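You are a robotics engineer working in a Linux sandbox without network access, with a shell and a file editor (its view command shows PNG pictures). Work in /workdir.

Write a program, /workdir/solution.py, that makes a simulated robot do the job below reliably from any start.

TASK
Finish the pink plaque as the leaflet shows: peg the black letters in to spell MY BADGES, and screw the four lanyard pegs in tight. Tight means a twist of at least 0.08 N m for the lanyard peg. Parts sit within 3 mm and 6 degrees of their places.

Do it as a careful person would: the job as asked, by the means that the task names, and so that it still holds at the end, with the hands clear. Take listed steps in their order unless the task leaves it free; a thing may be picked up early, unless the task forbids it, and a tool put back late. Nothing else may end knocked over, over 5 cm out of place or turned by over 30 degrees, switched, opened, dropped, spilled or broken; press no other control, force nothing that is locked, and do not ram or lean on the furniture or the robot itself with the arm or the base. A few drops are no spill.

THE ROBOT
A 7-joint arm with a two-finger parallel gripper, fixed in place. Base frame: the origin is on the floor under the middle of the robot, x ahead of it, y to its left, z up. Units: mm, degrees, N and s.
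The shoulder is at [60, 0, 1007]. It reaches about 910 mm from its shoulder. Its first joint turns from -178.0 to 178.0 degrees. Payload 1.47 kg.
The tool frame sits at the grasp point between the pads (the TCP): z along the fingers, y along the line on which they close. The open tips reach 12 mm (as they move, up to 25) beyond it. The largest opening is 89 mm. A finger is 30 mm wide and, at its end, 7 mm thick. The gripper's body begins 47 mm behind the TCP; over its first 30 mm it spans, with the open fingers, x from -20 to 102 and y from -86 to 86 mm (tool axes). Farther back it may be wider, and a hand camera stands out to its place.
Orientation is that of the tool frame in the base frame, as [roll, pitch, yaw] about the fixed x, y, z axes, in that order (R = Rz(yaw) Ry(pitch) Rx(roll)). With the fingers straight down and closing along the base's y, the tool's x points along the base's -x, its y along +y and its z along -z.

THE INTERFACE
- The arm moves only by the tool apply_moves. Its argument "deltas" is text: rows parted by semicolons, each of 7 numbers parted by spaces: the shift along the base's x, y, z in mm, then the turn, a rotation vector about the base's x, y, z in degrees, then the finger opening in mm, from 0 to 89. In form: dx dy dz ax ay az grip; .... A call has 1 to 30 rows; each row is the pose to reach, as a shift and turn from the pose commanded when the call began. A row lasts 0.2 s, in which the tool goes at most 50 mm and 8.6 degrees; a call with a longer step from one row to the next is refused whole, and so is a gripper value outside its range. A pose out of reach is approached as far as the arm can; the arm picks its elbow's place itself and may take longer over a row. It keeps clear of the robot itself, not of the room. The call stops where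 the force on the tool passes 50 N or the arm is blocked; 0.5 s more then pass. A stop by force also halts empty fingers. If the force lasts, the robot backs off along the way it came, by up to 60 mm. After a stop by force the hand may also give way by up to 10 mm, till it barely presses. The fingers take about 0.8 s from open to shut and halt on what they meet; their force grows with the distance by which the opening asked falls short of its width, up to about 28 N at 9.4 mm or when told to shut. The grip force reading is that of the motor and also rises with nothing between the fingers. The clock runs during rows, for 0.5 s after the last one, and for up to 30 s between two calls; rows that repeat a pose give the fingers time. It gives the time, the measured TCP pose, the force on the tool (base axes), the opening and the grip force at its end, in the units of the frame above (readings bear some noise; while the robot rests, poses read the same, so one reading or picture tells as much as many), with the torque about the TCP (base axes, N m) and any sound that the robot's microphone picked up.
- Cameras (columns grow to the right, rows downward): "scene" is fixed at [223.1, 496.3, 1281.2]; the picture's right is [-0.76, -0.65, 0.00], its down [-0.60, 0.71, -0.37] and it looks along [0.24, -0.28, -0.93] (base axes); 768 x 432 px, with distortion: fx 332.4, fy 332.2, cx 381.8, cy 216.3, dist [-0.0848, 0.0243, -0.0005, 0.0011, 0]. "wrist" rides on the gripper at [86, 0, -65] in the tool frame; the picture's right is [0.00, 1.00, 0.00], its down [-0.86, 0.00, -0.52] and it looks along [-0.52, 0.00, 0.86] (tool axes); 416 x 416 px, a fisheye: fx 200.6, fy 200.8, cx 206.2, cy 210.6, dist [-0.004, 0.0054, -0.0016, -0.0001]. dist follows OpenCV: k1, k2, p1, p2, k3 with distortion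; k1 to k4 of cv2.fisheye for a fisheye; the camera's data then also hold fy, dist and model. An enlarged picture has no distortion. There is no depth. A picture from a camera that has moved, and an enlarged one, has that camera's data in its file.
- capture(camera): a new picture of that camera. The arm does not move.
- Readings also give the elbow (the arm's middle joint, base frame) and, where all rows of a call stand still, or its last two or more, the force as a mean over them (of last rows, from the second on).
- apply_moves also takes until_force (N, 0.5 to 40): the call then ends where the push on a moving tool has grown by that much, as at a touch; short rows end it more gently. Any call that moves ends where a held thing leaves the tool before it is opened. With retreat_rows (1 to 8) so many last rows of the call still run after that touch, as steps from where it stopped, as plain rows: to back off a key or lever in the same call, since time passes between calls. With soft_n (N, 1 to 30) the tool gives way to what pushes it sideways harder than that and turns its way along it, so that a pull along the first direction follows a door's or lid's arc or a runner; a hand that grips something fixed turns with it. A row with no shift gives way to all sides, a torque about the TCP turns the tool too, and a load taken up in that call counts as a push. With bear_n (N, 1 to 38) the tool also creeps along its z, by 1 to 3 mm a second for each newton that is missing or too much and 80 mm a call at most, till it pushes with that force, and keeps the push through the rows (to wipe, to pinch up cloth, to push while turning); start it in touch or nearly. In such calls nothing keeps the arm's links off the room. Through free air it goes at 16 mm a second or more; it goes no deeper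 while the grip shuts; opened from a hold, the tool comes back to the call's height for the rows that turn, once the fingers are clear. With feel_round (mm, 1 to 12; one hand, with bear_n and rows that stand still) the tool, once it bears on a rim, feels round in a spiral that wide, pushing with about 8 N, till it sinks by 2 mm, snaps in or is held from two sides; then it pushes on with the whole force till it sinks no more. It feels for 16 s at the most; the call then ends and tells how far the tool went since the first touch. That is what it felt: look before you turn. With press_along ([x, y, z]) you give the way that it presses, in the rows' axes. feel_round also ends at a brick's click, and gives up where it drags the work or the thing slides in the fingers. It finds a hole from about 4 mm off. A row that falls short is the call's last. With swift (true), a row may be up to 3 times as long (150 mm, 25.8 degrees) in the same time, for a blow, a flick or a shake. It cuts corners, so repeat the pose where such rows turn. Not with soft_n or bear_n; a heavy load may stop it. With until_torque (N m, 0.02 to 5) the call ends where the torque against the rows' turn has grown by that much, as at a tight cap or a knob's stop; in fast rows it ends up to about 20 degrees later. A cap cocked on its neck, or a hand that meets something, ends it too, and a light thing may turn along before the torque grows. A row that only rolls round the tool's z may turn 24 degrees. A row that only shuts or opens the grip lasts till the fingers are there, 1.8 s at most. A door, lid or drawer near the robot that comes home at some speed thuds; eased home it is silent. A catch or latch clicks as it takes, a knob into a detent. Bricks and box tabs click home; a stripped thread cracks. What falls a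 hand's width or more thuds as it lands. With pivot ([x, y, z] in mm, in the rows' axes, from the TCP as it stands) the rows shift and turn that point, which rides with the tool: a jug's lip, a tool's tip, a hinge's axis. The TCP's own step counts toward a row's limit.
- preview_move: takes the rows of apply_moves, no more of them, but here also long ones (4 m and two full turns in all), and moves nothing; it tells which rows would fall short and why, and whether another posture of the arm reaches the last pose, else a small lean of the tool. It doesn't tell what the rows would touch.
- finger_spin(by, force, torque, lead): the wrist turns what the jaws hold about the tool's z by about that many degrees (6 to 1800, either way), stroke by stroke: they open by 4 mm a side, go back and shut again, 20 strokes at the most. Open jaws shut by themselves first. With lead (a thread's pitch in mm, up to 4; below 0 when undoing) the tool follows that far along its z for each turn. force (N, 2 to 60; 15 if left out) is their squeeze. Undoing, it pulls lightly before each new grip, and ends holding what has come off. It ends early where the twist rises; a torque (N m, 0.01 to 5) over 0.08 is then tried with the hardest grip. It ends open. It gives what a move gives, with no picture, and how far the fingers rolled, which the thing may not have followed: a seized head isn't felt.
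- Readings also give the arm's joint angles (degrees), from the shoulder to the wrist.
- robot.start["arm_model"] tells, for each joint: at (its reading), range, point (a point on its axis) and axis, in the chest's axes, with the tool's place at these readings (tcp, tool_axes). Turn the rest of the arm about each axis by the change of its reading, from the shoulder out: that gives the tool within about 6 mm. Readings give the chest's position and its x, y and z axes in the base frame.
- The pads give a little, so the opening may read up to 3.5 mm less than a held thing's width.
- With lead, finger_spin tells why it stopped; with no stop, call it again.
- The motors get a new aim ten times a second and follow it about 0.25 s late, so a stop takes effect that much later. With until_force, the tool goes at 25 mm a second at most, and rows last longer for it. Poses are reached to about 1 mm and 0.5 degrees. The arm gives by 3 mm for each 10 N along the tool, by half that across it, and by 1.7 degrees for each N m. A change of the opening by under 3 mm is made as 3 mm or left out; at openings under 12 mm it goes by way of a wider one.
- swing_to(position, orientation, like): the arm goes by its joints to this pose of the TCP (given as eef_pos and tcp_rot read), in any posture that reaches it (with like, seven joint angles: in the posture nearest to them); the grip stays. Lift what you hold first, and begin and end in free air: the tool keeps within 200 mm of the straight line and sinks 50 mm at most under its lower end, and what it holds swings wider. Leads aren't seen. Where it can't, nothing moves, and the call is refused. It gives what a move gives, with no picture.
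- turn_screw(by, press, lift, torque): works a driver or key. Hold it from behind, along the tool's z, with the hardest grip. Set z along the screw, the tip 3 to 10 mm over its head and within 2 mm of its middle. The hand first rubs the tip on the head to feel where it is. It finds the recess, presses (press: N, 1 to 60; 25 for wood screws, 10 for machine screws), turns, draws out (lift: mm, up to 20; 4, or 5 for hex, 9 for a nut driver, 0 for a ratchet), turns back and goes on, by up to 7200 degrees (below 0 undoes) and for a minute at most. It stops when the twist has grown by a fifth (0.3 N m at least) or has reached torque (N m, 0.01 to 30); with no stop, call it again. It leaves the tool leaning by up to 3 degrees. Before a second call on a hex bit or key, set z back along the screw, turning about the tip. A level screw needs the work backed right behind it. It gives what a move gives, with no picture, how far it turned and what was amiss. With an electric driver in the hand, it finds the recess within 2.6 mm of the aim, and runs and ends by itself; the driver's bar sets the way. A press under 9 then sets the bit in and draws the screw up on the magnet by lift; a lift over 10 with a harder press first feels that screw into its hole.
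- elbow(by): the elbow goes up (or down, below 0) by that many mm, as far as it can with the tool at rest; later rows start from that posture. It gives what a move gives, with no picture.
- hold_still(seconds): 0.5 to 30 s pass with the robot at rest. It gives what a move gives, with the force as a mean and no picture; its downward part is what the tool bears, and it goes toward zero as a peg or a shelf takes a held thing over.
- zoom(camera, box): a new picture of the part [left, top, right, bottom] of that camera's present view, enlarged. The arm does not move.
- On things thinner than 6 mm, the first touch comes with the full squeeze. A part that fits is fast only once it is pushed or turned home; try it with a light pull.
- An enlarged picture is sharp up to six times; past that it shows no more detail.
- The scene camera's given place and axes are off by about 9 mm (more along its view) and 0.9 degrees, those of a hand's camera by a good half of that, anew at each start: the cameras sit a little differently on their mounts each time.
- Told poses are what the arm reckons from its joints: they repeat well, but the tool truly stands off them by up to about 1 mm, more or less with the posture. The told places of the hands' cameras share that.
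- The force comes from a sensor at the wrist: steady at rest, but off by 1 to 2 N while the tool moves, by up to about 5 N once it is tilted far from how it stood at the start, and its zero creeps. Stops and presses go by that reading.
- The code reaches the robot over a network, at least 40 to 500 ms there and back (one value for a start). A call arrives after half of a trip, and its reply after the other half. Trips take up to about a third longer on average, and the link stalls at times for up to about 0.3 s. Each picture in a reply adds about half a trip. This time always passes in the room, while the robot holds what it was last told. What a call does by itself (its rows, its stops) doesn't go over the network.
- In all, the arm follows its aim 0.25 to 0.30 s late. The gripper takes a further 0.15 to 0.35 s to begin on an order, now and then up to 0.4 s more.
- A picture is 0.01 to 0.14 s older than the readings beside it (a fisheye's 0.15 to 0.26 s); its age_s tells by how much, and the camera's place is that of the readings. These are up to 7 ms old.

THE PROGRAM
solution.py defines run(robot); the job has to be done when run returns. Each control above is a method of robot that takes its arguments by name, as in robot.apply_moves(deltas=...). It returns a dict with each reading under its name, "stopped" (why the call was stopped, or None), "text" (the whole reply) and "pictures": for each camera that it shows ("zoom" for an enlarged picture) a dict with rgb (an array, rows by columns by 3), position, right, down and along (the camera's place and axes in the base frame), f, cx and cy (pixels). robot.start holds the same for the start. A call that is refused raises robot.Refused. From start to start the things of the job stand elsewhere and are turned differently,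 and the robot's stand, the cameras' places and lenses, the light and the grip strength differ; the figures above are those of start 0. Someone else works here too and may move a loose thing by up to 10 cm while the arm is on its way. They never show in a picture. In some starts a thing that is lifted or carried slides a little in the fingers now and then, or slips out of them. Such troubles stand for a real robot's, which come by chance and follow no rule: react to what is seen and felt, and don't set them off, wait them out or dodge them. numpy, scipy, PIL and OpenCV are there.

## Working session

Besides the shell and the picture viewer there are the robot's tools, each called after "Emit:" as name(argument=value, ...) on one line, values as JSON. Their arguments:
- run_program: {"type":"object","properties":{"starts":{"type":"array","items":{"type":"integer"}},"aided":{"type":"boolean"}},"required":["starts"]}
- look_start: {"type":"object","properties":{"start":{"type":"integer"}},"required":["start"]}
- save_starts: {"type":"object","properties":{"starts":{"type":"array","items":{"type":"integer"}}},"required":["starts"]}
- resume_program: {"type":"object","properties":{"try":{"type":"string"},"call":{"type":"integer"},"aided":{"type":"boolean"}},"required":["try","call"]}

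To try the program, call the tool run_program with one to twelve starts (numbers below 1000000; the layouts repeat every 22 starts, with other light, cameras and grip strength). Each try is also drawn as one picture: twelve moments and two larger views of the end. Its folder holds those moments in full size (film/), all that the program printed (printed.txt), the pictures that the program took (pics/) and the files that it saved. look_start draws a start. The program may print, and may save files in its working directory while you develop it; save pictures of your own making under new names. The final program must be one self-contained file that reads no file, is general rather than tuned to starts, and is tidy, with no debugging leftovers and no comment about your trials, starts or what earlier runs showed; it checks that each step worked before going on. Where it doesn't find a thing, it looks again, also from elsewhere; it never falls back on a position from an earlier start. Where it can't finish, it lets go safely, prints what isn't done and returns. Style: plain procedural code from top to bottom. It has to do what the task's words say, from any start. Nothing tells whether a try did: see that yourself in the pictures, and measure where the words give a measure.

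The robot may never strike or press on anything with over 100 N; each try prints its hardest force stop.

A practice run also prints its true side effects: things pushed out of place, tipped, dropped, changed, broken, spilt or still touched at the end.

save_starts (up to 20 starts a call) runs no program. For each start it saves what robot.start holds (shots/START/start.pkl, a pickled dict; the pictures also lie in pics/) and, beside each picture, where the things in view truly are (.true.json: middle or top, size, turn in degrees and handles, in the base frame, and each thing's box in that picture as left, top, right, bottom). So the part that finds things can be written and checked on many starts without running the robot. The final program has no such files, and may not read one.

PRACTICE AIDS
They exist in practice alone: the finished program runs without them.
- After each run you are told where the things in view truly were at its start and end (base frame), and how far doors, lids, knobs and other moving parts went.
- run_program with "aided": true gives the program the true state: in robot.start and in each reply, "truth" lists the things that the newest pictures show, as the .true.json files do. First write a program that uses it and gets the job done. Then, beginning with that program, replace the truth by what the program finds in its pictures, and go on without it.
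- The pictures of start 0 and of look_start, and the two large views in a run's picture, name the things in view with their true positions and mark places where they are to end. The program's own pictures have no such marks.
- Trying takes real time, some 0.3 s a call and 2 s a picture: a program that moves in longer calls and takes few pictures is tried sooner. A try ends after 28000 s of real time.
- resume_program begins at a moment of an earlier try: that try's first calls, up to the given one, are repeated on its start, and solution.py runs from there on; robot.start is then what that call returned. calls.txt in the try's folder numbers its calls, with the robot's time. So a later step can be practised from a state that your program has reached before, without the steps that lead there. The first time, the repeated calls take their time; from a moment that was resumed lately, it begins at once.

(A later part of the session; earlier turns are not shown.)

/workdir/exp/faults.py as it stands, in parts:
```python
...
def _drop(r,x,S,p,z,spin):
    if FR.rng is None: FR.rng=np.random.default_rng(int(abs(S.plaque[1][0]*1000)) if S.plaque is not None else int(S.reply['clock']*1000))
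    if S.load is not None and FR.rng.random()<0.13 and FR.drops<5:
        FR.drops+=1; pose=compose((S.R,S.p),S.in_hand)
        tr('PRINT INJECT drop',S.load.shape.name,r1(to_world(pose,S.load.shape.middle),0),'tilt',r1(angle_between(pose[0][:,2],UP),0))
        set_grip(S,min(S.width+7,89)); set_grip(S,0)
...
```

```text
Setback in seat_part: it slipped out of the fingers.
Setback in seat_part: it slipped out of the fingers.
Setback in seat_part: it slipped out of the fingers.
Setback in seat_part: it slipped out of the fingers.
Setback in seat_part: the hand met something.
Setback in seat_part: it is not where it was.
All letters are in and all pegs are tight.

start 23: the program ran to its end; ended at 8476 s after 4419 calls; force stops 0; side effects: none; picture: runs/018_start23/film.png
truly, at the start (base frame, mm): pink badge plaque middle [591.0, 352.0, 750.0], turned -46.0 degrees; thick letter m middle [395.0, 328.0, 758.0], turned -52.0 degrees; thick letter y middle [497.0, 223.0, 758.0], turned -56.0 degrees; thick letter b middle [340.0, 258.0, 747.0], turned -73.0 degrees; thick letter a middle [537.0, 39.0, 749.0], turned -159.0 degrees; thick letter d middle [546.0, 172.0, 758.0], turned -39.0 degrees; thick letter g middle [177.0, 500.0, 751.0], turned -131.0 degrees; thick letter e middle [437.0, 169.0, 750.0], turned 130.0 degrees; thick letter s middle [274.0, 361.0, 750.0], turned -119.0 degrees; lanyard peg middle [685.0, 65.0, 751.0], turned -40.0 degrees; lanyard peg middle [636.0, -43.0, 751.0], turned -54.0 degrees; lanyard peg middle [780.0, -6.0, 751.0], turned -179.0 degrees; lanyard peg middle [826.0, 77.0, 751.0], turned -67.0 degrees; drying strip middle [420.0, 302.0, 748.0], turned -46.0 degrees; little name plaque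 middle [252.0, 641.0, 749.0], turned 39.0 degrees
truly, at the end (base frame, mm): pink badge plaque middle [588.0, 353.0, 750.0], turned -47.0 degrees; thick letter m middle [482.0, 505.0, 761.0], turned -47.0 degrees; thick letter y middle [521.0, 464.0, 761.0], turned -47.0 degrees; thick letter b middle [354.0, 456.0, 760.0], turned -97.0 degrees; thick letter a middle [604.0, 374.0, 769.0], turned 133.0 degrees; thick letter d middle [640.0, 336.0, 761.0], turned -47.0 degrees; thick letter g middle [673.0, 300.0, 761.0], turned -47.0 degrees; thick letter e middle [707.0, 264.0, 761.0], turned -47.0 degrees; thick letter s middle [737.0, 231.0, 761.0], turned -47.0 degrees; lanyard peg middle [594.0, 285.0, 776.0], turned 98.0 degrees; lanyard peg middle [445.0, 446.0, 776.0], turned 127.0 degrees; lanyard peg middle [669.0, 204.0, 776.0], turned -83.0 degrees; lanyard peg middle [520.0, 365.0, 776.0], turned -63.0 degrees; drying strip middle [412.0, 295.0, 748.0], turned -48.0 degrees; plaque leaflet middle [663.0, 575.0, 873.0], turned -47.0 degrees
truly, parts that move: red gift box right inner wall turns from 90 (shut) to 0 (open) degrees: 0 at the start, 0 to 0 on the way, 0 at the end; red gift box right wall top turns from 90 (shut) to 0 (open) degrees: 0 at the start, 0 to 0 on the way, 0 at the end; red gift box right front ear turns from 90 (shut) to 0 (open) degrees: -0 at the start, -0 to -0 on the way, -0 at the end; red gift box right back ear turns from 90 (shut) to 0 (open) degrees: 0 at the start, 0 to 0 on the way, 0 at the end; red gift box right outer wall turns from 90 (shut) to 0 (open) degrees: 0 at the start, 0 to 0 on the way, 0 at the end
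Setback in seat_part: it slipped out of the fingers.
Setback in seat_part: it slipped out of the fingers.
Setback in seat_part: the B was not found.
Setback in seat_part: the B was not found.
Setback in seat_part: the B was not found.
Setback in seat_part: the B was not found.
Setback in seat_part: it slipped out of the fingers.
Setback in seat_part: it slipped out of the fingers.
Setback in seat_part: the A was not found.
Setback in seat_part: the A was not found.
Setback in seat_part: the A was not found.
Setback in seat_part: the A was not found.
Setback in seat_part: the hand met something.
Setback in seat_part: the hand met something.
Setback in seat_part: it slipped out of the fingers.
Setback in seat_part: the B was not found.
Setback in seat_part: the B was not found.
Setback in seat_part: the B was not found.
Setback in seat_part: it is not where it was.
Setback in seat_part: the B was not found.
Setback in seat_part: it is not where it was.
Setback in seat_part: the B was not found.
Setback in seat_part: the B was not found.
Setback in seat_part: the B was not found.
Setback in seat_part: the B was not found.
Setback in seat_part: it is not where it was.
Setback in seat_part: the B was not found.
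Setback in seat_part: the B was not found.
Setback in seat_part: the B was not found.
Setback in seat_part: it is not where it was.
Setback in seat_part: the B was not found.
Setback in seat_part: the B was not found.
Setback in seat_part: the hand met something.
Setback in seat_part: the B was not found.
Setback in seat_part: the B was not found.
Setback in seat_part: the B was not found.
Setback in seat_part: it is not where it was.
Setback in seat_part: the B was not found.
Setback in seat_part: the B was not found.
Setback in seat_part: the B was not found.
Setback in seat_part: the B was not found.
Setback in seat_part: the B was not found.
Setback in seat_part: it is not where it was.
Setback in seat_part: the B was not found.
Setback in seat_part: the B was not found.
Not done: B

start 25: the program ran to its end; ended at 2330 s after 1134 calls; force stops 0; side effects: none; picture: runs/018_start25/film.png
truly, at the start (base frame, mm): pink badge plaque middle [617.0, 358.0, 750.0], turned -44.0 degrees; thick letter m middle [353.0, 261.0, 750.0], turned -65.0 degrees; thick letter y middle [457.0, 154.0, 749.0], turned -5.0 degrees; thick letter b middle [334.0, 405.0, 758.0], turned -56.0 degrees; thick letter a middle [650.0, 99.0, 758.0], turned -57.0 degrees; thick letter d middle [815.0, 102.0, 748.0], turned -144.0 degrees; thick letter g middle [153.0, 524.0, 750.0], turned -111.0 degrees; thick letter e middle [491.0, 252.0, 758.0], turned -33.0 degrees; thick letter s middle [412.0, 606.0, 750.0], turned -84.0 degrees; lanyard peg middle [624.0, 5.0, 751.0], turned -95.0 degrees; lanyard peg middle [558.0, 53.0, 751.0], turned 43.0 degrees; lanyard peg middle [722.0, -14.0, 772.0], turned -45.0 degrees; lanyard peg middle [757.0, 21.0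, 772.0], turned -45.0 degrees; drying strip middle [466.0, 277.0, 748.0], turned -44.0 degrees; little name plaque middle [252.0, 641.0, 749.0], turned 39.0 degrees
truly, at the end (base frame, mm): pink badge plaque middle [614.0, 358.0, 750.0], turned -44.0 degrees; thick letter m middle [501.0, 504.0, 761.0], turned -44.0 degrees; thick letter y middle [541.0, 465.0, 761.0], turned -44.0 degrees; thick letter b middle [593.0, 415.0, 761.0], turned -44.0 degrees; thick letter a middle [630.0, 380.0, 761.0], turned -44.0 degrees; thick letter d middle [667.0, 344.0, 761.0], turned -44.0 degrees; thick letter g middle [703.0, 309.0, 761.0], turned -44.0 degrees; thick letter e middle [738.0, 275.0, 761.0], turned -44.0 degrees; thick letter s middle [770.0, 244.0, 761.0], turned -44.0 degrees; lanyard peg middle [625.0, 290.0, 776.0], turned -79.0 degrees; lanyard peg middle [704.0, 213.0, 776.0], turned -80.0 degrees; lanyard peg middle [466.0, 443.0, 776.0], turned -166.0 degrees; lanyard peg middle [545.0, 366.0, 776.0], turned -138.0 degrees; drying strip middle [466.0, 277.0, 748.0], turned -44.0 degrees; plaque leaflet middle [747.0, 520.0, 873.0], turned -46.0 degrees; drying block middle [722.0, 21.0, 748.0], turned -45.0 degrees
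truly, parts that move: red gift box right inner wall turns from 90 (shut) to 0 (open) degrees: 0 at the start, 0 to 0 on the way, 0 at the end; red gift box right wall top turns from 90 (shut) to 0 (open) degrees: 0 at the start, 0 to 0 on the way, 0 at the end; red gift box right front ear turns from 90 (shut) to 0 (open) degrees: -0 at the start, -0 to -0 on the way, -0 at the end; red gift box right back ear turns from 90 (shut) to 0 (open) degrees: 0 at the start, 0 to 0 on the way, 0 at the end
Setback in seat_part: it slipped out of the fingers.
Setback in seat_part: it slipped out of the fingers.
Setback in seat_part: it slipped out of the fingers.
Setback in seat_part: it slipped out of the fingers.
Setback in seat_part: it slipped out of the fingers.
Setback in seat_part: it would not go into its holes.
Setback in seat_part: it is not where it was.
All letters are in and all pegs are tight.

start 26: the program ran to its end; ended at 1735 s after 823 calls; force stops 0; side effects: none; picture: runs/018_start26/film.png
truly, at the start (base frame, mm): pink badge plaque middle [506.0, 277.0, 750.0], turned -42.0 degrees; thick letter m middle [351.0, 221.0, 758.0], turned -51.0 degrees; thick letter y middle [455.0, 118.0, 758.0], turned -55.0 degrees; thick letter b middle [247.0, 326.0, 758.0], turned -57.0 degrees; thick letter a middle [791.0, 67.0, 749.0], turned 64.0 degrees; thick letter d middle [505.0, 68.0, 758.0], turned -38.0 degrees; thick letter g middle [114.0, 455.0, 750.0], turned -63.0 degrees; thick letter e middle [349.0, 126.0, 750.0], turned 40.0 degrees; thick letter s middle [253.0, 232.0, 749.0], turned -89.0 degrees; lanyard peg middle [703.0, -82.0, 751.0], turned 78.0 degrees; lanyard peg middle [397.0, 65.0, 751.0], turned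 63.0 degrees; lanyard peg middle [456.0, -9.0, 751.0], turned -134.0 degrees; lanyard peg middle [524.0, -57.0, 751.0], turned 76.0 degrees; drying strip middle [377.0, 196.0, 748.0], turned -45.0 degrees; drying block middle [639.0, -66.0, 748.0], turned -45.0 degrees
truly, at the end (base frame, mm): pink badge plaque middle [505.0, 283.0, 750.0], turned -41.0 degrees; thick letter m middle [385.0, 423.0, 761.0], turned -42.0 degrees; thick letter y middle [427.0, 386.0, 761.0], turned -42.0 degrees; thick letter b middle [481.0, 339.0, 761.0], turned -41.0 degrees; thick letter a middle [519.0, 305.0, 761.0], turned -42.0 degrees; thick letter d middle [558.0, 270.0, 761.0], turned -41.0 degrees; thick letter g middle [596.0, 238.0, 761.0], turned -41.0 degrees; thick letter e middle [632.0, 206.0, 761.0], turned -41.0 degrees; thick letter s middle [666.0, 176.0, 761.0], turned -41.0 degrees; lanyard peg middle [601.0, 142.0, 776.0], turned 90.0 degrees; lanyard peg middle [519.0, 215.0, 776.0], turned -65.0 degrees; lanyard peg middle [436.0, 288.0, 776.0], turned 51.0 degrees; lanyard peg middle [354.0, 360.0, 776.0], turned 126.0 degrees; drying strip middle [377.0, 196.0, 748.0], turned -45.0 degrees; plaque leaflet middle [659.0, 467.0, 873.0], turned -53.0 degrees
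truly, parts that move: red gift box right inner wall turns from 90 (shut) to 0 (open) degrees: 0 at the start, 0 to 0 on the way, 0 at the end; red gift box right front ear turns from 90 (shut) to 0 (open) degrees: -0 at the start, -0 to -0 on the way, -0 at the end; red gift box right wall top turns from 90 (shut) to 0 (open) degrees: 0 at the start, 0 to 0 on the way, 0 at the end; red gift box right back ear turns from 90 (shut) to 0 (open) degrees: 0 at the start, 0 to 0 on the way, 0 at the end
Setback in seat_part: it slipped out of the fingers.
Setback in seat_part: it slipped out of the fingers.
Setback in seat_part: it slipped out of the fingers.
Setback in seat_part: it slipped out of the fingers.
Setback in seat_part: it slipped out of the fingers.
All letters are in and all pegs are tight.

start 27: the program ran to its end; ended at 5193 s after 3633 calls; force stops 0; side effects: none; picture: runs/018_start27/film.png
truly, at the start (base frame, mm): pink badge plaque middle [549.0, 420.0, 750.0], turned -45.0 degrees; thick letter m middle [387.0, 328.0, 758.0], turned -51.0 degrees; thick letter y middle [490.0, 224.0, 758.0], turned -55.0 degrees; thick letter b middle [222.0, 408.0, 753.0], turned 116.0 degrees; thick letter a middle [593.0, 121.0, 758.0], turned -58.0 degrees; thick letter d middle [550.0, 48.0, 748.0], turned -78.0 degrees; thick letter g middle [282.0, 628.0, 750.0], turned 79.0 degrees; thick letter e middle [437.0, 277.0, 758.0], turned -34.0 degrees; thick letter s middle [313.0, 284.0, 750.0], turned -150.0 degrees; lanyard peg middle [639.0, 41.0, 772.0], turned -45.0 degrees; lanyard peg middle [726.0, 134.0, 751.0], turned 77.0 degrees; lanyard peg middle [801.0, 144.0, 751.0], turned 4.0 degrees; lanyard peg middle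 [594.0, 1.0, 751.0], turned 58.0 degrees; drying strip middle [412.0, 302.0, 748.0], turned -45.0 degrees
truly, at the end (base frame, mm): pink badge plaque middle [545.0, 420.0, 750.0], turned -45.0 degrees; thick letter m middle [436.0, 569.0, 761.0], turned -46.0 degrees; thick letter y middle [475.0, 529.0, 761.0], turned -46.0 degrees; thick letter b middle [526.0, 479.0, 769.0], turned -34.0 degrees; thick letter a middle [561.0, 442.0, 761.0], turned -46.0 degrees; thick letter d middle [598.0, 404.0, 761.0], turned -45.0 degrees; thick letter g middle [633.0, 369.0, 761.0], turned -45.0 degrees; thick letter e middle [667.0, 335.0, 761.0], turned -45.0 degrees; thick letter s middle [698.0, 303.0, 761.0], turned -45.0 degrees; lanyard peg middle [400.0, 508.0, 776.0], turned -47.0 degrees; lanyard peg middle [477.0, 430.0, 776.0], turned -111.0 degrees; lanyard peg middle [554.0, 352.0, 776.0], turned -37.0 degrees; lanyard peg middle [363.0, 451.0, 765.0], turned -32.0 degrees; drying strip middle [412.0, 302.0, 748.0], turned -45.0 degrees; plaque leaflet middle [720.0, 596.0, 873.0], turned -47.0 degrees
truly, parts that move: red gift box right inner wall turns from 90 (shut) to 0 (open) degrees: 0 at the start, 0 to 0 on the way, 0 at the end; red gift box right wall top turns from 90 (shut) to 0 (open) degrees: 0 at the start, 0 to 0 on the way, 0 at the end; red gift box right front ear turns from 90 (shut) to 0 (open) degrees: -0 at the start, -0 to -0 on the way, -0 at the end; red gift box right back ear turns from 90 (shut) to 0 (open) degrees: 0 at the start, 0 to 0 on the way, 0 at the end; red gift box right outer wall turns from 90 (shut) to 0 (open) degrees: 0 at the start, 0 to 0 on the way, 0 at the end
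Setback in seat_part: it slipped out of the fingers.
Setback in seat_part: it slipped out of the fingers.
Setback in seat_part: it is not where it was.
Setback in seat_part: it slipped out of the fingers.
Setback in seat_part: it slipped out of the fingers.
Setback in seat_part: it slipped out of the fingers.
Setback in seat_part: the lanyard peg was not found.
Setback in seat_part: the lanyard peg was not found.
Setback in seat_part: the lanyard peg was not found.
Setback in seat_part: the lanyard peg was not found.
Setback in seat_part: the lanyard peg was not found.
Setback in seat_part: the lanyard peg was not found.
Setback in seat_part: it did not stay in its holes.
Setback in seat_part: it did not stay in its holes.
Setback in seat_part: it did not stay in its holes.
Setback in seat_part: it did not stay in its holes.
Setback in seat_part: it did not stay in its holes.
Setback in seat_part: it did not stay in its holes.
Setback in seat_part: the lanyard peg was not found.
Setback in seat_part: the lanyard peg was not found.
Setback in seat_part: the lanyard peg was not found.
Setback in seat_part: the lanyard peg was not found.
Setback in seat_part: the lanyard peg was not found.
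Setback in seat_part: the lanyard peg was not found.
Setback in seat_part: it did not stay in its holes.
Setback in seat_part: it did not stay in its holes.
Setback in seat_part: it did not stay in its holes.
Setback in seat_part: it would not go into its holes.
Setback in seat_part: it did not stay in its holes.
Setback in seat_part: it did not stay in its holes.
Setback in seat_part: the lanyard peg was not found.
Setback in seat_part: the lanyard peg was not found.
Setback in seat_part: the lanyard peg was not found.
Setback in seat_part: the lanyard peg was not found.
Setback in seat_part: the lanyard peg was not found.
Setback in seat_part: the lanyard peg was not found.
Not done: B, lanyard peg

start 28: the program ran to its end; ended at 3154 s after 2012 calls; force stops 0; side effects: none; picture: runs/018_start28/film.png
truly, at the start (base frame, mm): pink badge plaque middle [517.0, 344.0, 750.0], turned -49.0 degrees; thick letter m middle [351.0, 292.0, 758.0], turned -51.0 degrees; thick letter y middle [455.0, 189.0, 758.0], turned -55.0 degrees; thick letter b middle [208.0, 547.0, 747.0], turned -151.0 degrees; thick letter a middle [558.0, 86.0, 758.0], turned -58.0 degrees; thick letter d middle [505.0, 138.0, 758.0], turned -38.0 degrees; thick letter g middle [108.0, 523.0, 750.0], turned 13.0 degrees; thick letter e middle [273.0, 268.0, 750.0], turned 72.0 degrees; thick letter s middle [216.0, 356.0, 751.0], turned 37.0 degrees; lanyard peg middle [807.0, 163.0, 751.0], turned -18.0 degrees; lanyard peg middle [390.0, 132.0, 751.0], turned -101.0 degrees; lanyard peg middle [708.0, 91.0, 751.0], turned 78.0 degrees; lanyard peg middle [530.0, 19.0, 751.0], turned 64.0 degrees; drying block middle [639.0, 5.0, 748.0], turned -45.0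 degrees; drying strip middle [377.0, 267.0, 748.0], turned -45.0 degrees
truly, at the end (base frame, mm): pink badge plaque middle [509.0, 345.0, 750.0], turned -49.0 degrees; thick letter m middle [410.0, 501.0, 761.0], turned -49.0 degrees; thick letter y middle [447.0, 459.0, 761.0], turned -49.0 degrees; thick letter b middle [493.0, 404.0, 761.0], turned -50.0 degrees; thick letter a middle [526.0, 365.0, 761.0], turned -49.0 degrees; thick letter d middle [561.0, 325.0, 761.0], turned -50.0 degrees; thick letter g middle [593.0, 288.0, 761.0], turned -49.0 degrees; thick letter e middle [625.0, 251.0, 761.0], turned -50.0 degrees; thick letter s middle [654.0, 217.0, 761.0], turned -49.0 degrees; lanyard peg middle [370.0, 443.0, 776.0], turned -133.0 degrees; lanyard peg middle [442.0, 360.0, 776.0], turned -38.0 degrees; lanyard peg middle [585.0, 193.0, 776.0], turned 0.0 degrees; lanyard peg middle [513.0, 276.0, 776.0], turned -44.0 degrees; drying strip middle [377.0, 267.0, 748.0], turned -45.0 degrees; plaque leaflet middle [724.0, 512.0, 873.0], turned -38.0 degrees
truly, parts that move: red gift box right front ear turns from 90 (shut) to 0 (open) degrees: -0 at the start, -0 to -0 on the way, -0 at the end; red gift box right inner wall turns from 90 (shut) to 0 (open) degrees: 0 at the start, 0 to 0 on the way, 0 at the end; red gift box right wall top turns from 90 (shut) to 0 (open) degrees: 0 at the start, 0 to 0 on the way, 0 at the end; red gift box right back ear turns from 90 (shut) to 0 (open) degrees: 0 at the start, 0 to 0 on the way, 0 at the end; red gift box right lid wing turns from 90 (shut) to 0 (open) degrees: 0 at the start, 0 to 0 on the way, 0 at the end; red gift box right outer wall turns from 90 (shut) to 0 (open) degrees: 0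 at the start, 0 to 0 on the way, 0 at the end
Setback in seat_part: it slipped out of the fingers.
Setback in seat_part: it slipped out of the fingers.
Setback in seat_part: it slipped out of the fingers.
Setback in seat_part: it slipped out of the fingers.
Setback in seat_part: it slipped out of the fingers.
Setback in seat_part: it did not stay in its insert.
Setback in seat_part: it is not where it was.
Setback in seat_part: the lanyard peg was not found.
Setback in seat_part: the lanyard peg was not found.
Setback in seat_part: the lanyard peg was not found.
Setback in seat_part: it is not where it was.
Setback in seat_part: the lanyard peg was not found.
Setback in seat_part: the lanyard peg was not found.
Setback in seat_part: it is not where it was.
Setback in seat_part: it is not where it was.
Setback in seat_part: the lanyard peg was not found.
Setback in seat_part: its place in the fingers cannot be made out.
Setback in seat_part: it sits badly in the fingers.
All letters are in and all pegs are tight.

start 30: the program ran to its end; ended at 3689 s after 2612 calls; force stops 0; side effects: plaque peg2 on the floor; picture: runs/018_start30/film.png
truly, at the start (base frame, mm): pink badge plaque middle [590.0, 301.0, 750.0], turned -48.0 degrees; thick letter m middle [387.0, 257.0, 758.0], turned -51.0 degrees; thick letter y middle [490.0, 154.0, 758.0], turned -55.0 degrees; thick letter b middle [129.0, 485.0, 747.0], turned 33.0 degrees; thick letter a middle [393.0, 134.0, 749.0], turned -142.0 degrees; thick letter d middle [459.0, 84.0, 748.0], turned -59.0 degrees; thick letter g middle [152.0, 397.0, 750.0], turned -107.0 degrees; thick letter e middle [346.0, 189.0, 750.0], turned -60.0 degrees; thick letter s middle [255.0, 506.0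, 750.0], turned 127.0 degrees; lanyard peg middle [661.0, 31.0, 751.0], turned -24.0 degrees; lanyard peg middle [516.0, 24.0, 751.0], turned -37.0 degrees; lanyard peg middle [786.0, 29.0, 751.0], turned -20.0 degrees; lanyard peg middle [695.0, -53.0, 772.0], turned -49.0 degrees; drying block middle [660.0, -51.0, 748.0], turned -49.0 degrees; drying strip middle [412.0, 231.0, 748.0], turned -45.0 degrees
truly, at the end (base frame, mm): pink badge plaque middle [590.0, 301.0, 750.0], turned -49.0 degrees; thick letter m middle [488.0, 456.0, 761.0], turned -49.0 degrees; thick letter y middle [525.0, 413.0, 761.0], turned -49.0 degrees; thick letter b middle [572.0, 360.0, 761.0], turned -49.0 degrees; thick letter a middle [606.0, 321.0, 761.0], turned -49.0 degrees; thick letter d middle [641.0, 282.0, 761.0], turned -49.0 degrees; thick letter g middle [673.0, 245.0, 761.0], turned -49.0 degrees; thick letter e middle [706.0, 208.0, 761.0], turned -49.0 degrees; thick letter s middle [736.0, 175.0, 761.0], turned -49.0 degrees; lanyard peg middle [595.0, 232.0, 776.0], turned -72.0 degrees; lanyard peg middle [522.0, 314.0, 776.0], turned -57.0 degrees; lanyard peg middle [449.0, 397.0, 776.0], turned -137.0 degrees; drying strip middle [412.0, 231.0, 748.0], turned -45.0 degrees; plaque leaflet middle [744.0, 469.0, 873.0], turned -51.0 degrees; drying block middle [660.0, -51.0, 748.0], turned -49.0 degrees
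truly, parts that move: red gift box right inner wall turns from 90 (shut) to 0 (open) degrees: 0 at the start, 0 to 0 on the way, 0 at the end; red gift box right wall top turns from 90 (shut) to 0 (open) degrees: 0 at the start, 0 to 0 on the way, 0 at the end; red gift box right outer wall turns from 90 (shut) to 0 (open) degrees: 0 at the start, 0 to 0 on the way, 0 at the end; red gift box right front ear turns from 90 (shut) to 0 (open) degrees: -0 at the start, -0 to -0 on the way, -0 at the end; red gift box right back ear turns from 90 (shut) to 0 (open) degrees: 0 at the start, 0 to 0 on the way, 0 at the end; red gift box right lid wing turns from 90 (shut) to 0 (open) degrees: 0 at the start, 0 to 0 on the way, 0 at the end
Setback in seat_part: it slipped out of the fingers.
Setback in seat_part: it slipped out of the fingers.
Setback in seat_part: it slipped out of the fingers.
Setback in seat_part: it slipped out of the fingers.
Setback in seat_part: it slipped out of the fingers.
Setback in seat_part: it slipped out of the fingers.
Setback in seat_part: it slipped out of the fingers.
Setback in seat_part: the lanyard peg was not found.
Setback in seat_part: the lanyard peg was not found.
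Setback in seat_part: the lanyard peg was not found.
Setback in seat_part: the lanyard peg was not found.
Setback in seat_part: the lanyard peg was not found.
Setback in seat_part: the lanyard peg was not found.
Setback in seat_part: the lanyard peg was not found.
Setback in seat_part: the lanyard peg was not found.
Setback in seat_part: the lanyard peg was not found.
Setback in seat_part: the lanyard peg was not found.
Setback in seat_part: the lanyard peg was not found.
Setback in seat_part: the lanyard peg was not found.
Setback in seat_part: the lanyard peg was not found.
Setback in seat_part: the lanyard peg was not found.
Setback in seat_part: the lanyard peg was not found.
Setback in seat_part: the lanyard peg was not found.
Setback in seat_part: the lanyard peg was not found.
Not done: lanyard peg

start 32: the program ran to its end; ended at 9514 s after 6371 calls; force stops 0; side effects: none; picture: runs/018_start32/film.png
truly, at the start (base frame, mm): pink badge plaque middle [565.0, 351.0, 750.0], turned -45.0 degrees; thick letter m middle [351.0, 292.0, 758.0], turned -51.0 degrees; thick letter y middle [422.0, 154.0, 755.0], turned 65.0 degrees; thick letter b middle [130.0, 526.0, 747.0], turned -81.0 degrees; thick letter a middle [538.0, 40.0, 755.0], turned 36.0 degrees; thick letter d middle [462.0, 76.0, 748.0], turned -139.0 degrees; thick letter g middle [113.0, 438.0, 750.0], turned -38.0 degrees; thick letter e middle [336.0, 195.0, 750.0], turned 148.0 degrees; thick letter s middle [270.0, 575.0, 750.0], turned -170.0 degrees; lanyard peg middle [735.0, 76.0, 751.0], turned 158.0 degrees; lanyard peg middle [587.0, -75.0, 751.0], turned -107.0 degrees; lanyard peg middle [555.0, -19.0, 751.0], turned -168.0 degrees; lanyard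 peg middle [709.0, 32.0, 751.0], turned 159.0 degrees; drying strip middle [377.0, 267.0, 748.0], turned -45.0 degrees; little name plaque middle [181.0, 641.0, 749.0], turned 39.0 degrees
truly, at the end (base frame, mm): pink badge plaque middle [563.0, 354.0, 750.0], turned -45.0 degrees; thick letter m middle [451.0, 501.0, 761.0], turned -45.0 degrees; thick letter y middle [491.0, 462.0, 761.0], turned -44.0 degrees; thick letter b middle [542.0, 411.0, 761.0], turned -45.0 degrees; thick letter a middle [519.0, 25.0, 754.0], turned 81.0 degrees; thick letter d middle [616.0, 339.0, 761.0], turned -45.0 degrees; thick letter g middle [651.0, 304.0, 761.0], turned -44.0 degrees; thick letter e middle [686.0, 270.0, 761.0], turned -44.0 degrees; thick letter s middle [718.0, 238.0, 761.0], turned -44.0 degrees; lanyard peg middle [416.0, 440.0, 776.0], turned 123.0 degrees; lanyard peg middle [536.0, 227.0, 765.0], turned 151.0 degrees; lanyard peg middle [495.0, 363.0, 776.0], turned 0.0 degrees; lanyard peg middle [652.0, 209.0, 776.0], turned 90.0 degrees; drying strip middle [376.0, 268.0, 748.0], turned -45.0 degrees; plaque leaflet middle [738.0, 469.0, 873.0], turned -50.0 degrees; drying block middle [644.0, 5.0, 748.0], turned -45.0 degrees
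truly, parts that move: red gift box right inner wall turns from 90 (shut) to 0 (open) degrees: 0 at the start, 0 to 0 on the way, 0 at the end; red gift box right wall top turns from 90 (shut) to 0 (open) degrees: 0 at the start, 0 to 0 on the way, 0 at the end; red gift box right front ear turns from 90 (shut) to 0 (open) degrees: -0 at the start, -0 to -0 on the way, -0 at the end; red gift box right back ear turns from 90 (shut) to 0 (open) degrees: 0 at the start, 0 to 0 on the way, 0 at the end; red gift box right outer wall turns from 90 (shut) to 0 (open) degrees: 0 at the start, 0 to 0 on the way, 0 at the end
ck in seat_part: the A was not found.
Setback in seat_part: the A was not found.
Setback in seat_part: the A was not found.
Setback in seat_part: the A was not found.
Setback in seat_part: the A was not found.
Setback in seat_part: the A was not found.
Setback in seat_part: the A was not found.
Setback in seat_part: the A was not found.
Setback in seat_part: the A was not found.
Setback in seat_part: the A was not found.
Setback in seat_part: the A was not found.
Setback in seat_part: the A was not found.
Setback in seat_part: it slipped out of the fingers.
Setback in seat_part: it slipped out of the fingers.
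Setback in seat_part: it slipped out of the fingers.
Setback in seat_part: it slipped out of the fingers.
Setback in seat_part: it is not where it was.
Setback in seat_part: it is not where it was.
Setback in seat_part: it is not where it was.
Setback in seat_part: its place in the fingers cannot be made out.
Setback in seat_part: its place in the fingers cannot be made out.
Setback in seat_part: the plaque has moved.
Setback in seat_part: it sits badly in the fingers.
Setback in seat_part: it sits badly in the fingers.
Setback in seat_part: it is not where it was.
Setback in seat_part: the lanyard peg was not found.
Setback in seat_part: it is not where it was.
Setback in seat_part: it is not where it was.
Setback in seat_part: the A was not found.
Setback in seat_part: the A was not found.
Setback in seat_part: no grasp was found.
Setback in seat_part: the A was not found.
Setback in seat_part: the A was not found.
Setback in seat_part: the A was not found.
Setback in seat_part: the lanyard peg was not found.
Setback in seat_part: the lanyard peg was not found.
Setback in seat_part: the lanyard peg was not found.
Setback in seat_part: it is not where it was.
Setback in seat_part: it is not where it was.
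Setback in seat_part: it would not go into its holes.
Setback in seat_part: it is not where it was.
Setback in seat_part: the A was not found.
Setback in seat_part: the A was not found.
Setback in seat_part: the A was not found.
Setback in seat_part: the A was not found.
Setback in seat_part: the A was not found.
Setback in seat_part: the lanyard peg was not found.
Setback in seat_part: the lanyard peg was not found.
Setback in seat_part: the lanyard peg was not found.
Setback in seat_part: the lanyard peg was not found.
Setback in seat_part: the lanyard peg was not found.
Setback in seat_part: the lanyard peg was not found.
Not done: A, lanyard peg

start 35: the program ran to its end; ended at 7257 s after 4021 calls; force stops 0; side effects: none; picture: runs/018_start35/film.png
truly, at the start (base frame, mm): pink badge plaque middle [410.0, 465.0, 750.0], turned -41.0 degrees; thick letter m middle [316.0, 328.0, 758.0], turned -51.0 degrees; thick letter y middle [455.0, 57.0, 748.0], turned -140.0 degrees; thick letter b middle [212.0, 432.0, 758.0], turned -57.0 degrees; thick letter a middle [522.0, 121.0, 758.0], turned -58.0 degrees; thick letter d middle [702.0, 260.0, 748.0], turned 31.0 degrees; thick letter g middle [84.0, 580.0, 750.0], turned -106.0 degrees; thick letter e middle [366.0, 277.0, 758.0], turned -34.0 degrees; thick letter s middle [236.0, 322.0, 750.0], turned -135.0 degrees; lanyard peg middle [626.0, 127.0, 751.0], turned 136.0 degrees; lanyard peg middle [590.0, 169.0, 751.0], turned 137.0 degrees; lanyard peg middle [642.0, -35.0, 750.0], turned -51.0 degrees; lanyard peg middle [689.0, 95.0, 751.0], turned 58.0 degrees; drying block middle [603.0, 41.0, 748.0], turned -45.0 degrees; drying strip middle [341.0, 302.0, 748.0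], turned -45.0 degrees
truly, at the end (base frame, mm): pink badge plaque middle [399.0, 453.0, 750.0], turned -37.0 degrees; thick letter m middle [270.0, 584.0, 761.0], turned -37.0 degrees; thick letter y middle [314.0, 550.0, 761.0], turned -37.0 degrees; thick letter b middle [371.0, 507.0, 761.0], turned -37.0 degrees; thick letter a middle [411.0, 475.0, 761.0], turned -37.0 degrees; thick letter d middle [453.0, 444.0, 761.0], turned -37.0 degrees; thick letter g middle [493.0, 414.0, 761.0], turned -37.0 degrees; thick letter e middle [532.0, 384.0, 761.0], turned -37.0 degrees; thick letter s middle [455.0, 287.0, 750.0], turned 67.0 degrees; lanyard peg middle [418.0, 386.0, 776.0], turned -17.0 degrees; lanyard peg middle [243.0, 519.0, 776.0], turned 159.0 degrees; lanyard peg middle [420.0, 313.0, 754.0], turned 57.0 degrees; lanyard peg middle [330.0, 453.0, 776.0], turned -38.0 degrees; drying strip middle [341.0, 302.0, 748.0], turned -45.0 degrees; plaque leaflet middle [754.0, 458.0, 873.0], turned -38.0 degrees
truly, parts that move: red gift box right front ear turns from 90 (shut) to 0 (open) degrees: -0 at the start, -0 to -0 on the way, -0 at the end; red gift box right wall top turns from 90 (shut) to 0 (open) degrees: 0 at the start, 0 to 0 on the way, 0 at the end; red gift box right outer wall turns from 90 (shut) to 0 (open) degrees: 0 at the start, 0 to 0 on the way, 0 at the end; red gift box right inner wall turns from 90 (shut) to 0 (open) degrees: 0 at the start, 0 to 0 on the way, 0 at the end; red gift box right lid wing turns from 90 (shut) to 0 (open) degrees: 0 at the start, 0 to 0 on the way, 0 at the end; red gift box right back ear turns from 90 (shut) to 0 (open) degrees: 0 at the start, 0 to 0 on the way, 0 at the end
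in seat_part: no grasp was found.
Setback in seat_part: no grasp was found.
Setback in seat_part: no grasp was found.
Setback in seat_part: no grasp was found.
Setback in seat_part: no grasp was found.
Setback in seat_part: no grasp was found.
Setback in seat_part: no grasp was found.
Setback in seat_part: no grasp was found.
Setback in seat_part: no grasp was found.
Setback in seat_part: no grasp was found.
Setback in seat_part: no grasp was found.
Setback in seat_part: no grasp was found.
Setback in seat_part: no grasp was found.
Setback in seat_part: no grasp was found.
Setback in seat_part: no grasp was found.
Setback in seat_part: no grasp was found.
Setback in seat_part: no grasp was found.
Setback in seat_part: no grasp was found.
Setback in seat_part: no grasp was found.
Setback in seat_part: no grasp was found.
Setback in seat_part: no grasp was found.
Setback in seat_part: no grasp was found.
Setback in seat_part: it slipped out of the fingers.
Setback in seat_part: it did not screw down.
Setback in seat_part: it slipped out of the fingers.
Setback in seat_part: the lanyard peg was not found.
Setback in seat_part: the lanyard peg was not found.
Setback in seat_part: it is not where it was.
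Setback in seat_part: it is not where it was.
Setback in seat_part: the lanyard peg was not found.
Setback in seat_part: the lanyard peg was not found.
Setback in seat_part: no grasp was found.
Setback in seat_part: it is not where it was.
Setback in seat_part: the S was not found.
Setback in seat_part: no grasp was found.
Setback in seat_part: the hand met something.
Setback in seat_part: the S was not found.
Setback in seat_part: it is not where it was.
Setback in seat_part: the lanyard peg was not found.
Setback in seat_part: the lanyard peg was not found.
Setback in seat_part: it is not where it was.
Setback in seat_part: the lanyard peg was not found.
Setback in seat_part: the lanyard peg was not found.
Setback in seat_part: no grasp was found.
Setback in seat_part: it is not where it was.
Setback in seat_part: no grasp was found.
Setback in seat_part: the hand met something.
Setback in seat_part: the S was not found.
Setback in seat_part: the S was not found.
Setback in seat_part: the hand met something.
Setback in seat_part: the hand met something.
Setback in seat_part: the hand met something.
Setback in seat_part: the hand met something.
Setback in seat_part: the hand met something.
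Setback in seat_part: the hand met something.
Not done: S, lanyard peg

start 43: the program ran to its end; ended at 1602 s after 875 calls; force stops 0; side effects: none; picture: runs/018_start43/film.png
truly, at the start (base frame, mm): pink badge plaque middle [506.0, 465.0, 750.0], turned -44.0 degrees; thick letter m middle [445.0, 173.0, 750.0], turned -117.0 degrees; thick letter y middle [461.0, 308.0, 758.0], turned -55.0 degrees; thick letter b middle [115.0, 520.0, 747.0], turned -109.0 degrees; thick letter a middle [728.0, 239.0, 749.0], turned -153.0 degrees; thick letter d middle [511.0, 257.0, 758.0], turned -38.0 degrees; thick letter g middle [164.0, 459.0, 750.0], turned 65.0 degrees; thick letter e middle [522.0, 106.0, 750.0], turned 69.0 degrees; thick letter s middle [272.0, 371.0, 750.0], turned -98.0 degrees; lanyard peg middle [731.0, 112.0, 751.0], turned 63.0 degrees; lanyard peg middle [628.0, 148.0, 751.0], turned 103.0 degrees; lanyard peg middle [707.0, 49.0, 751.0], turned -27.0 degrees; lanyard peg middle [549.0, 19.0, 749.0], turned -109.0 degrees; drying strip middle [384.0, 386.0, 748.0], turned -45.0 degrees; plaque leaflet middle [677.0, 609.0, 873.0], turned -50.0 degrees
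truly, at the end (base frame, mm): pink badge plaque middle [503.0, 464.0, 750.0], turned -44.0 degrees; thick letter m middle [390.0, 610.0, 761.0], turned -44.0 degrees; thick letter y middle [431.0, 571.0, 761.0], turned -44.0 degrees; thick letter b middle [482.0, 521.0, 761.0], turned -44.0 degrees; thick letter a middle [518.0, 485.0, 761.0], turned -44.0 degrees; thick letter d middle [555.0, 449.0, 761.0], turned -44.0 degrees; thick letter g middle [591.0, 414.0, 761.0], turned -45.0 degrees; thick letter e middle [626.0, 380.0, 761.0], turned -44.0 degrees; thick letter s middle [658.0, 349.0, 761.0], turned -44.0 degrees; lanyard peg middle [434.0, 472.0, 776.0], turned -24.0 degrees; lanyard peg middle [513.0, 395.0, 776.0], turned -71.0 degrees; lanyard peg middle [592.0, 318.0, 776.0], turned -60.0 degrees; lanyard peg middle [356.0, 549.0, 776.0], turned -16.0 degrees; drying strip middle [384.0, 386.0, 748.0], turned -45.0 degrees; plaque leaflet middle [677.0, 609.0, 873.0], turned -50.0 degrees
truly, parts that move: red gift box right inner wall turns from 90 (shut) to 0 (open) degrees: 0 at the start, 0 to 0 on the way, 0 at the end; red gift box right outer wall turns from 90 (shut) to 0 (open) degrees: 0 at the start, 0 to 0 on the way, 0 at the end; red gift box right wall top turns from 90 (shut) to 0 (open) degrees: 0 at the start, 0 to 0 on the way, 0 at the end; red gift box right back ear turns from 90 (shut) to 0 (open) degrees: 0 at the start, 0 to 0 on the way, 0 at the end
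Setback in seat_part: it slipped out of the fingers.
Setback in seat_part: it slipped out of the fingers.
Setback in seat_part: it slipped out of the fingers.
Setback in seat_part: it slipped out of the fingers.
Setback in seat_part: it slipped out of the fingers.
Setback in seat_part: it is not where it was.
All letters are in and all pegs are tight.
```

```bash
cd /workdir && for k in 33 40 22 23 25 26 27 28 30 32 35 43; do echo "== $k"; grep -h "INJECT\|slipped\|MOVE\|PUSH \|OK" runs/018_start$k/trace.txt | awk '/INJECT drop/ {printf "%s DROP %s", $1, $0; w=1; inj=1; next} /slipped/ {if(!inj) printf "%s NATURAL", $1; inj=0; w=1; next} /PUSH \[/ && !/None/ {print; next} w && /MOVE/ {print " -> " $0; w=0}' | sed 's/\[[0-9]*s #\([0-9]*\) c[0-9]*\]/#\1/g; s/PRINT INJECT drop//; s/lanyard peg/peg/g; s/ cost.*//; s/\.0//g; s/MOVE //' | cut -c1-150 | head -9; done
```

```text
== 33
[193s DROP #25  M [407, 663, 800] tilt 0 -> #32 Y final at [490, 295, 761] tilt 0
[340s DROP #43  B [401, 598, 802] tilt 21 -> #48 B final at [402, 588, 770] tilt 16
[456s DROP #58  A [574, 306, 796] tilt 0 -> #63 A final at [530, 367, 745] tilt 1
[522s DROP #65  A [537, 540, 800] tilt 0 -> #70 A final at [536, 547, 768] tilt 17
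[919s DROP #117  peg [430, 299, 817] tilt 67 -> #122 peg DETOUR at [765, 140, 751] tilt 82
[1252s NATURAL -> #140 peg final at [315, 459, 767] tilt 83
#152 PUSH [606.3, 127.3, 752.3] ([643.1, 162.8, 767.2], [-36, -34.7, 0], [16, 40, 0, 94, 0, 46, -28])
== 40
[308s DROP #43  B [281, 548, 798] tilt 9 -> #81 B final at [290, 549, 782] tilt 13
[668s DROP #91  A [419, 409, 801] tilt 0 -> #96 A final at [426, 406, 771] tilt 32
[1018s DROP #142  peg [399, 167, 818] tilt 67 -> #147 peg final at [696, 108, 751] tilt 82
[1087s DROP #149  peg [521, 253, 814] tilt 69 -> #154 peg final at [575, -34, 751] tilt 84
[1541s DROP #185  peg [220, 433, 818] tilt 53 -> #190 peg final at [220, 411, 763] tilt 50
== 22
[288s DROP #41  B [480, 502, 800] tilt 5 -> #46 B final at [477, 508, 775] tilt 35
[344s DROP #48  B [567, 460, 802] tilt 0 -> #53 B final at [572, 455, 769] tilt 14
[401s DROP #55  B [526, 468, 799] tilt 0 -> #70 B final at [523, 466, 768] tilt 15
[750s DROP #99  G [402, 409, 797] tilt 12 -> #104 G final at [408, 404, 769] tilt 19
[809s DROP #106  G [546, 374, 800] tilt 11 -> #111 G final at [547, 388, 772] tilt 19
== 23
[316s DROP #41  B [495, 360, 795] tilt 5 -> #46 B DETOUR at [486, 350, 761] tilt 38
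[379s DROP #48  B [363, 414, 808] tilt 20 -> #149 A final at [536, 39, 752] tilt 13
[1236s DROP #151  A [559, 152, 799] tilt 10 -> #156 A final at [534, 106, 756] tilt 23
[1299s DROP #158  A [540, 192, 801] tilt 17 -> #259 D final at [546, 172, 763] tilt 0
[2364s DROP #291  E [527, 196, 802] tilt 7 -> #296 E final at [525, 197, 770] tilt 19
== 25
[193s DROP #25  M [452, 424, 796] tilt 0 -> #30 M DETOUR at [445, 416, 762] tilt 37
[257s DROP #32  M [482, 340, 809] tilt 25 -> #37 M final at [484, 344, 757] tilt 12
[321s DROP #39  M [493, 424, 799] tilt 6 -> #54 M final at [478, 414, 773] tilt 18
[579s DROP #72  B [464, 411, 799] tilt 0 -> #77 B DETOUR at [460, 400, 761] tilt 37
[868s DROP #106  G [704, 311, 800] tilt 0 -> #111 G final at [701, 316, 774] tilt 1
== 26
[236s DROP #33  Y [442, 253, 798] tilt 1 -> #38 Y DETOUR at [432, 234, 760] tilt 34
[298s DROP #40  Y [537, 208, 814] tilt 0 -> #45 Y final at [554, 223, 772] tilt 14
[410s DROP #55  B [483, 334, 800] tilt 0 -> #62 A final at [792, 68, 752] tilt 13
[692s DROP #96  S [528, 189, 798] tilt 11 -> #101 S final at [532, 187, 773] tilt 27
[752s DROP #103  S [598, 177, 802] tilt 14 -> #108 S final at [604, 169, 777] tilt 34
== 27
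[203s DROP #33  Y [478, 528, 800] tilt 0 -> #38 Y final at [480, 524, 768] tilt 15
[300s DROP #48  B [324, 435, 807] tilt 21 -> #53 B final at [360, 474, 748] tilt 3
[539s DROP #86  G [458, 499, 794] tilt 1 -> #91 G final at [462, 492, 772] tilt 20
[942s DROP #129  peg [505, 322, 816] tilt 30 -> #134 peg final at [439, 371, 751] tilt 83
[997s DROP #136  peg [469, 415, 814] tilt 49 -> #141 peg final at [732, 129, 750] tilt 83
== 28
[160s DROP #25  M [414, 500, 802] tilt 0 -> #32 Y final at [454, 189, 764] tilt 0
[218s DROP #34  Y [452, 456, 803] tilt 0 -> #39 Y final at [455, 447, 772] tilt 15
[370s DROP #57  A [533, 365, 802] tilt 0 -> #62 A final at [538, 362, 771] tilt 15
[737s DROP #113  peg [483, 369, 821] tilt 15 -> #118 peg final at [480, 349, 773] tilt 82
[1347s DROP #144  peg [643, 140, 826] tilt 110 -> #149 peg None PUSH
#150 PUSH [645.1, 88.3, 753.7] ([609.8, 66.3, 769.5], [17, 10.6, 0], [7, 32, 0, 108, 0, 40, -25])
== 30
[298s DROP #45  B [463, 391, 797] tilt 4 -> #50 B final at [465, 387, 770] tilt 15
[387s NATURAL -> #65 A final at [393, 136, 752] tilt 12
[519s DROP #78  D [643, 283, 800] tilt 0 -> #83 D final at [641, 290, 771] tilt 13
[567s DROP #85  D [642, 282, 799] tilt 0 -> #92 G final at [153, 397, 753] tilt 1
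[625s DROP #94  G [545, 284, 797] tilt 1 -> #99 G final at [551, 278, 772] tilt 18
[680s DROP #101  G [618, 265, 801] tilt 10 -> #106 G final at [608, 261, 772] tilt 20
[1529s NATURAL
== 32
[162s DROP #25  M [402, 396, 798] tilt 0 -> #30 M final at [373, 382, 754] tilt 14
[366s NATURAL -> #61 A DETOUR at [533, 24, 751] tilt 42
#65 PUSH [530.5, 24.3, 754.2] ([572, 18.5, 767.4], [-24.8, 3.5, 0], [2, 26, 0, 119, 0, 35, 10])
#71 PUSH [531.1, 24.2, 754.4] ([572.5, 18.3, 767.4], [-24.8, 3.5, 0], [2, 26, 0, 119, 0, 36, 10])
#87 PUSH [530.5, 24.3, 753.8] ([572, 18.4, 767.4], [-24.8, 3.5, 0], [2, 26, 0, 119, 0, 35, 10])
#93 PUSH [530.9, 24.3, 754.7] ([572.2, 18.4, 767.4], [-24.8, 3.5, 0], [2, 26, 0, 119, -0, 36, 10])
#99 PUSH [531, 24.2, 754.2] ([572.4, 18.3, 767.4], [-24.8, 3.5, 0], [2, 26, 0, 119, 0, 36, 10])
[1115s DROP #154  E [686, 266, 800] tilt 0 -> #161 S final at [270, 575, 754] tilt 0
#570 PUSH [517.5, 23.7, 745.2] ([556.4, 15.5, 767.4], [-19.6, 4.2, 0], [2, 23, 0, 123, 0, 34, 14])
== 35
[360s DROP #49  A [458, 364, 798] tilt 0 -> #54 A final at [467, 358, 772] tilt 13
[725s DROP #95  S [461, 347, 796] tilt 2 -> #100 S None PUSH
[2438s DROP #340  peg [340, 469, 824] tilt 0 -> #353 peg final at [635, -37, 752] tilt 78
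[2742s DROP #355  peg [471, 281, 820] tilt 65 -> #360 peg final at [625, 120, 752] tilt 79
#858 PUSH [408.6, 321.7, 753.2] ([386.2, 340.5, 767.5], [126.4, -106.1, 0], [46, 20, 0, 128, 0, 32, -4])
#864 PUSH [410.2, 319.9, 752.9] ([387.8, 338.7, 767.5], [118.7, -99.6, 0], [46, 20, 0, 128, 0, 32, -4])
#870 PUSH [410.5, 319.7, 752.8] ([388.2, 338.4, 767.5], [118.7, -99.6, 0], [46, 20, 0, 128, 0, 32, -4])
#886 PUSH [411.8, 318.8, 752.8] ([389.5, 337.5, 767.5], [118.7, -99.6, 0], [46, 20, 0, 128, 0, 32, -4])
#892 PUSH [413.4, 317.4, 753] ([391.1, 336.1, 767.5], [126.4, -106.1, 0], [45, 20, 0, 128, 0, 32, -5])
== 43
[149s DROP #25  M [420, 391, 794] tilt 0 -> #30 M final at [427, 397, 762] tilt 26
[380s DROP #64  D [535, 353, 799] tilt 0 -> #69 D final at [517, 349, 765] tilt 34
[488s DROP #77  D [559, 450, 800] tilt 0 -> #84 G final at [164, 459, 754] tilt 1
[544s DROP #86  G [593, 415, 799] tilt 0 -> #93 E final at [522, 106, 754] tilt 1
[644s DROP #103  S [402, 364, 792] tilt 0 -> #108 S final at [399, 363, 770] tilt 1
```

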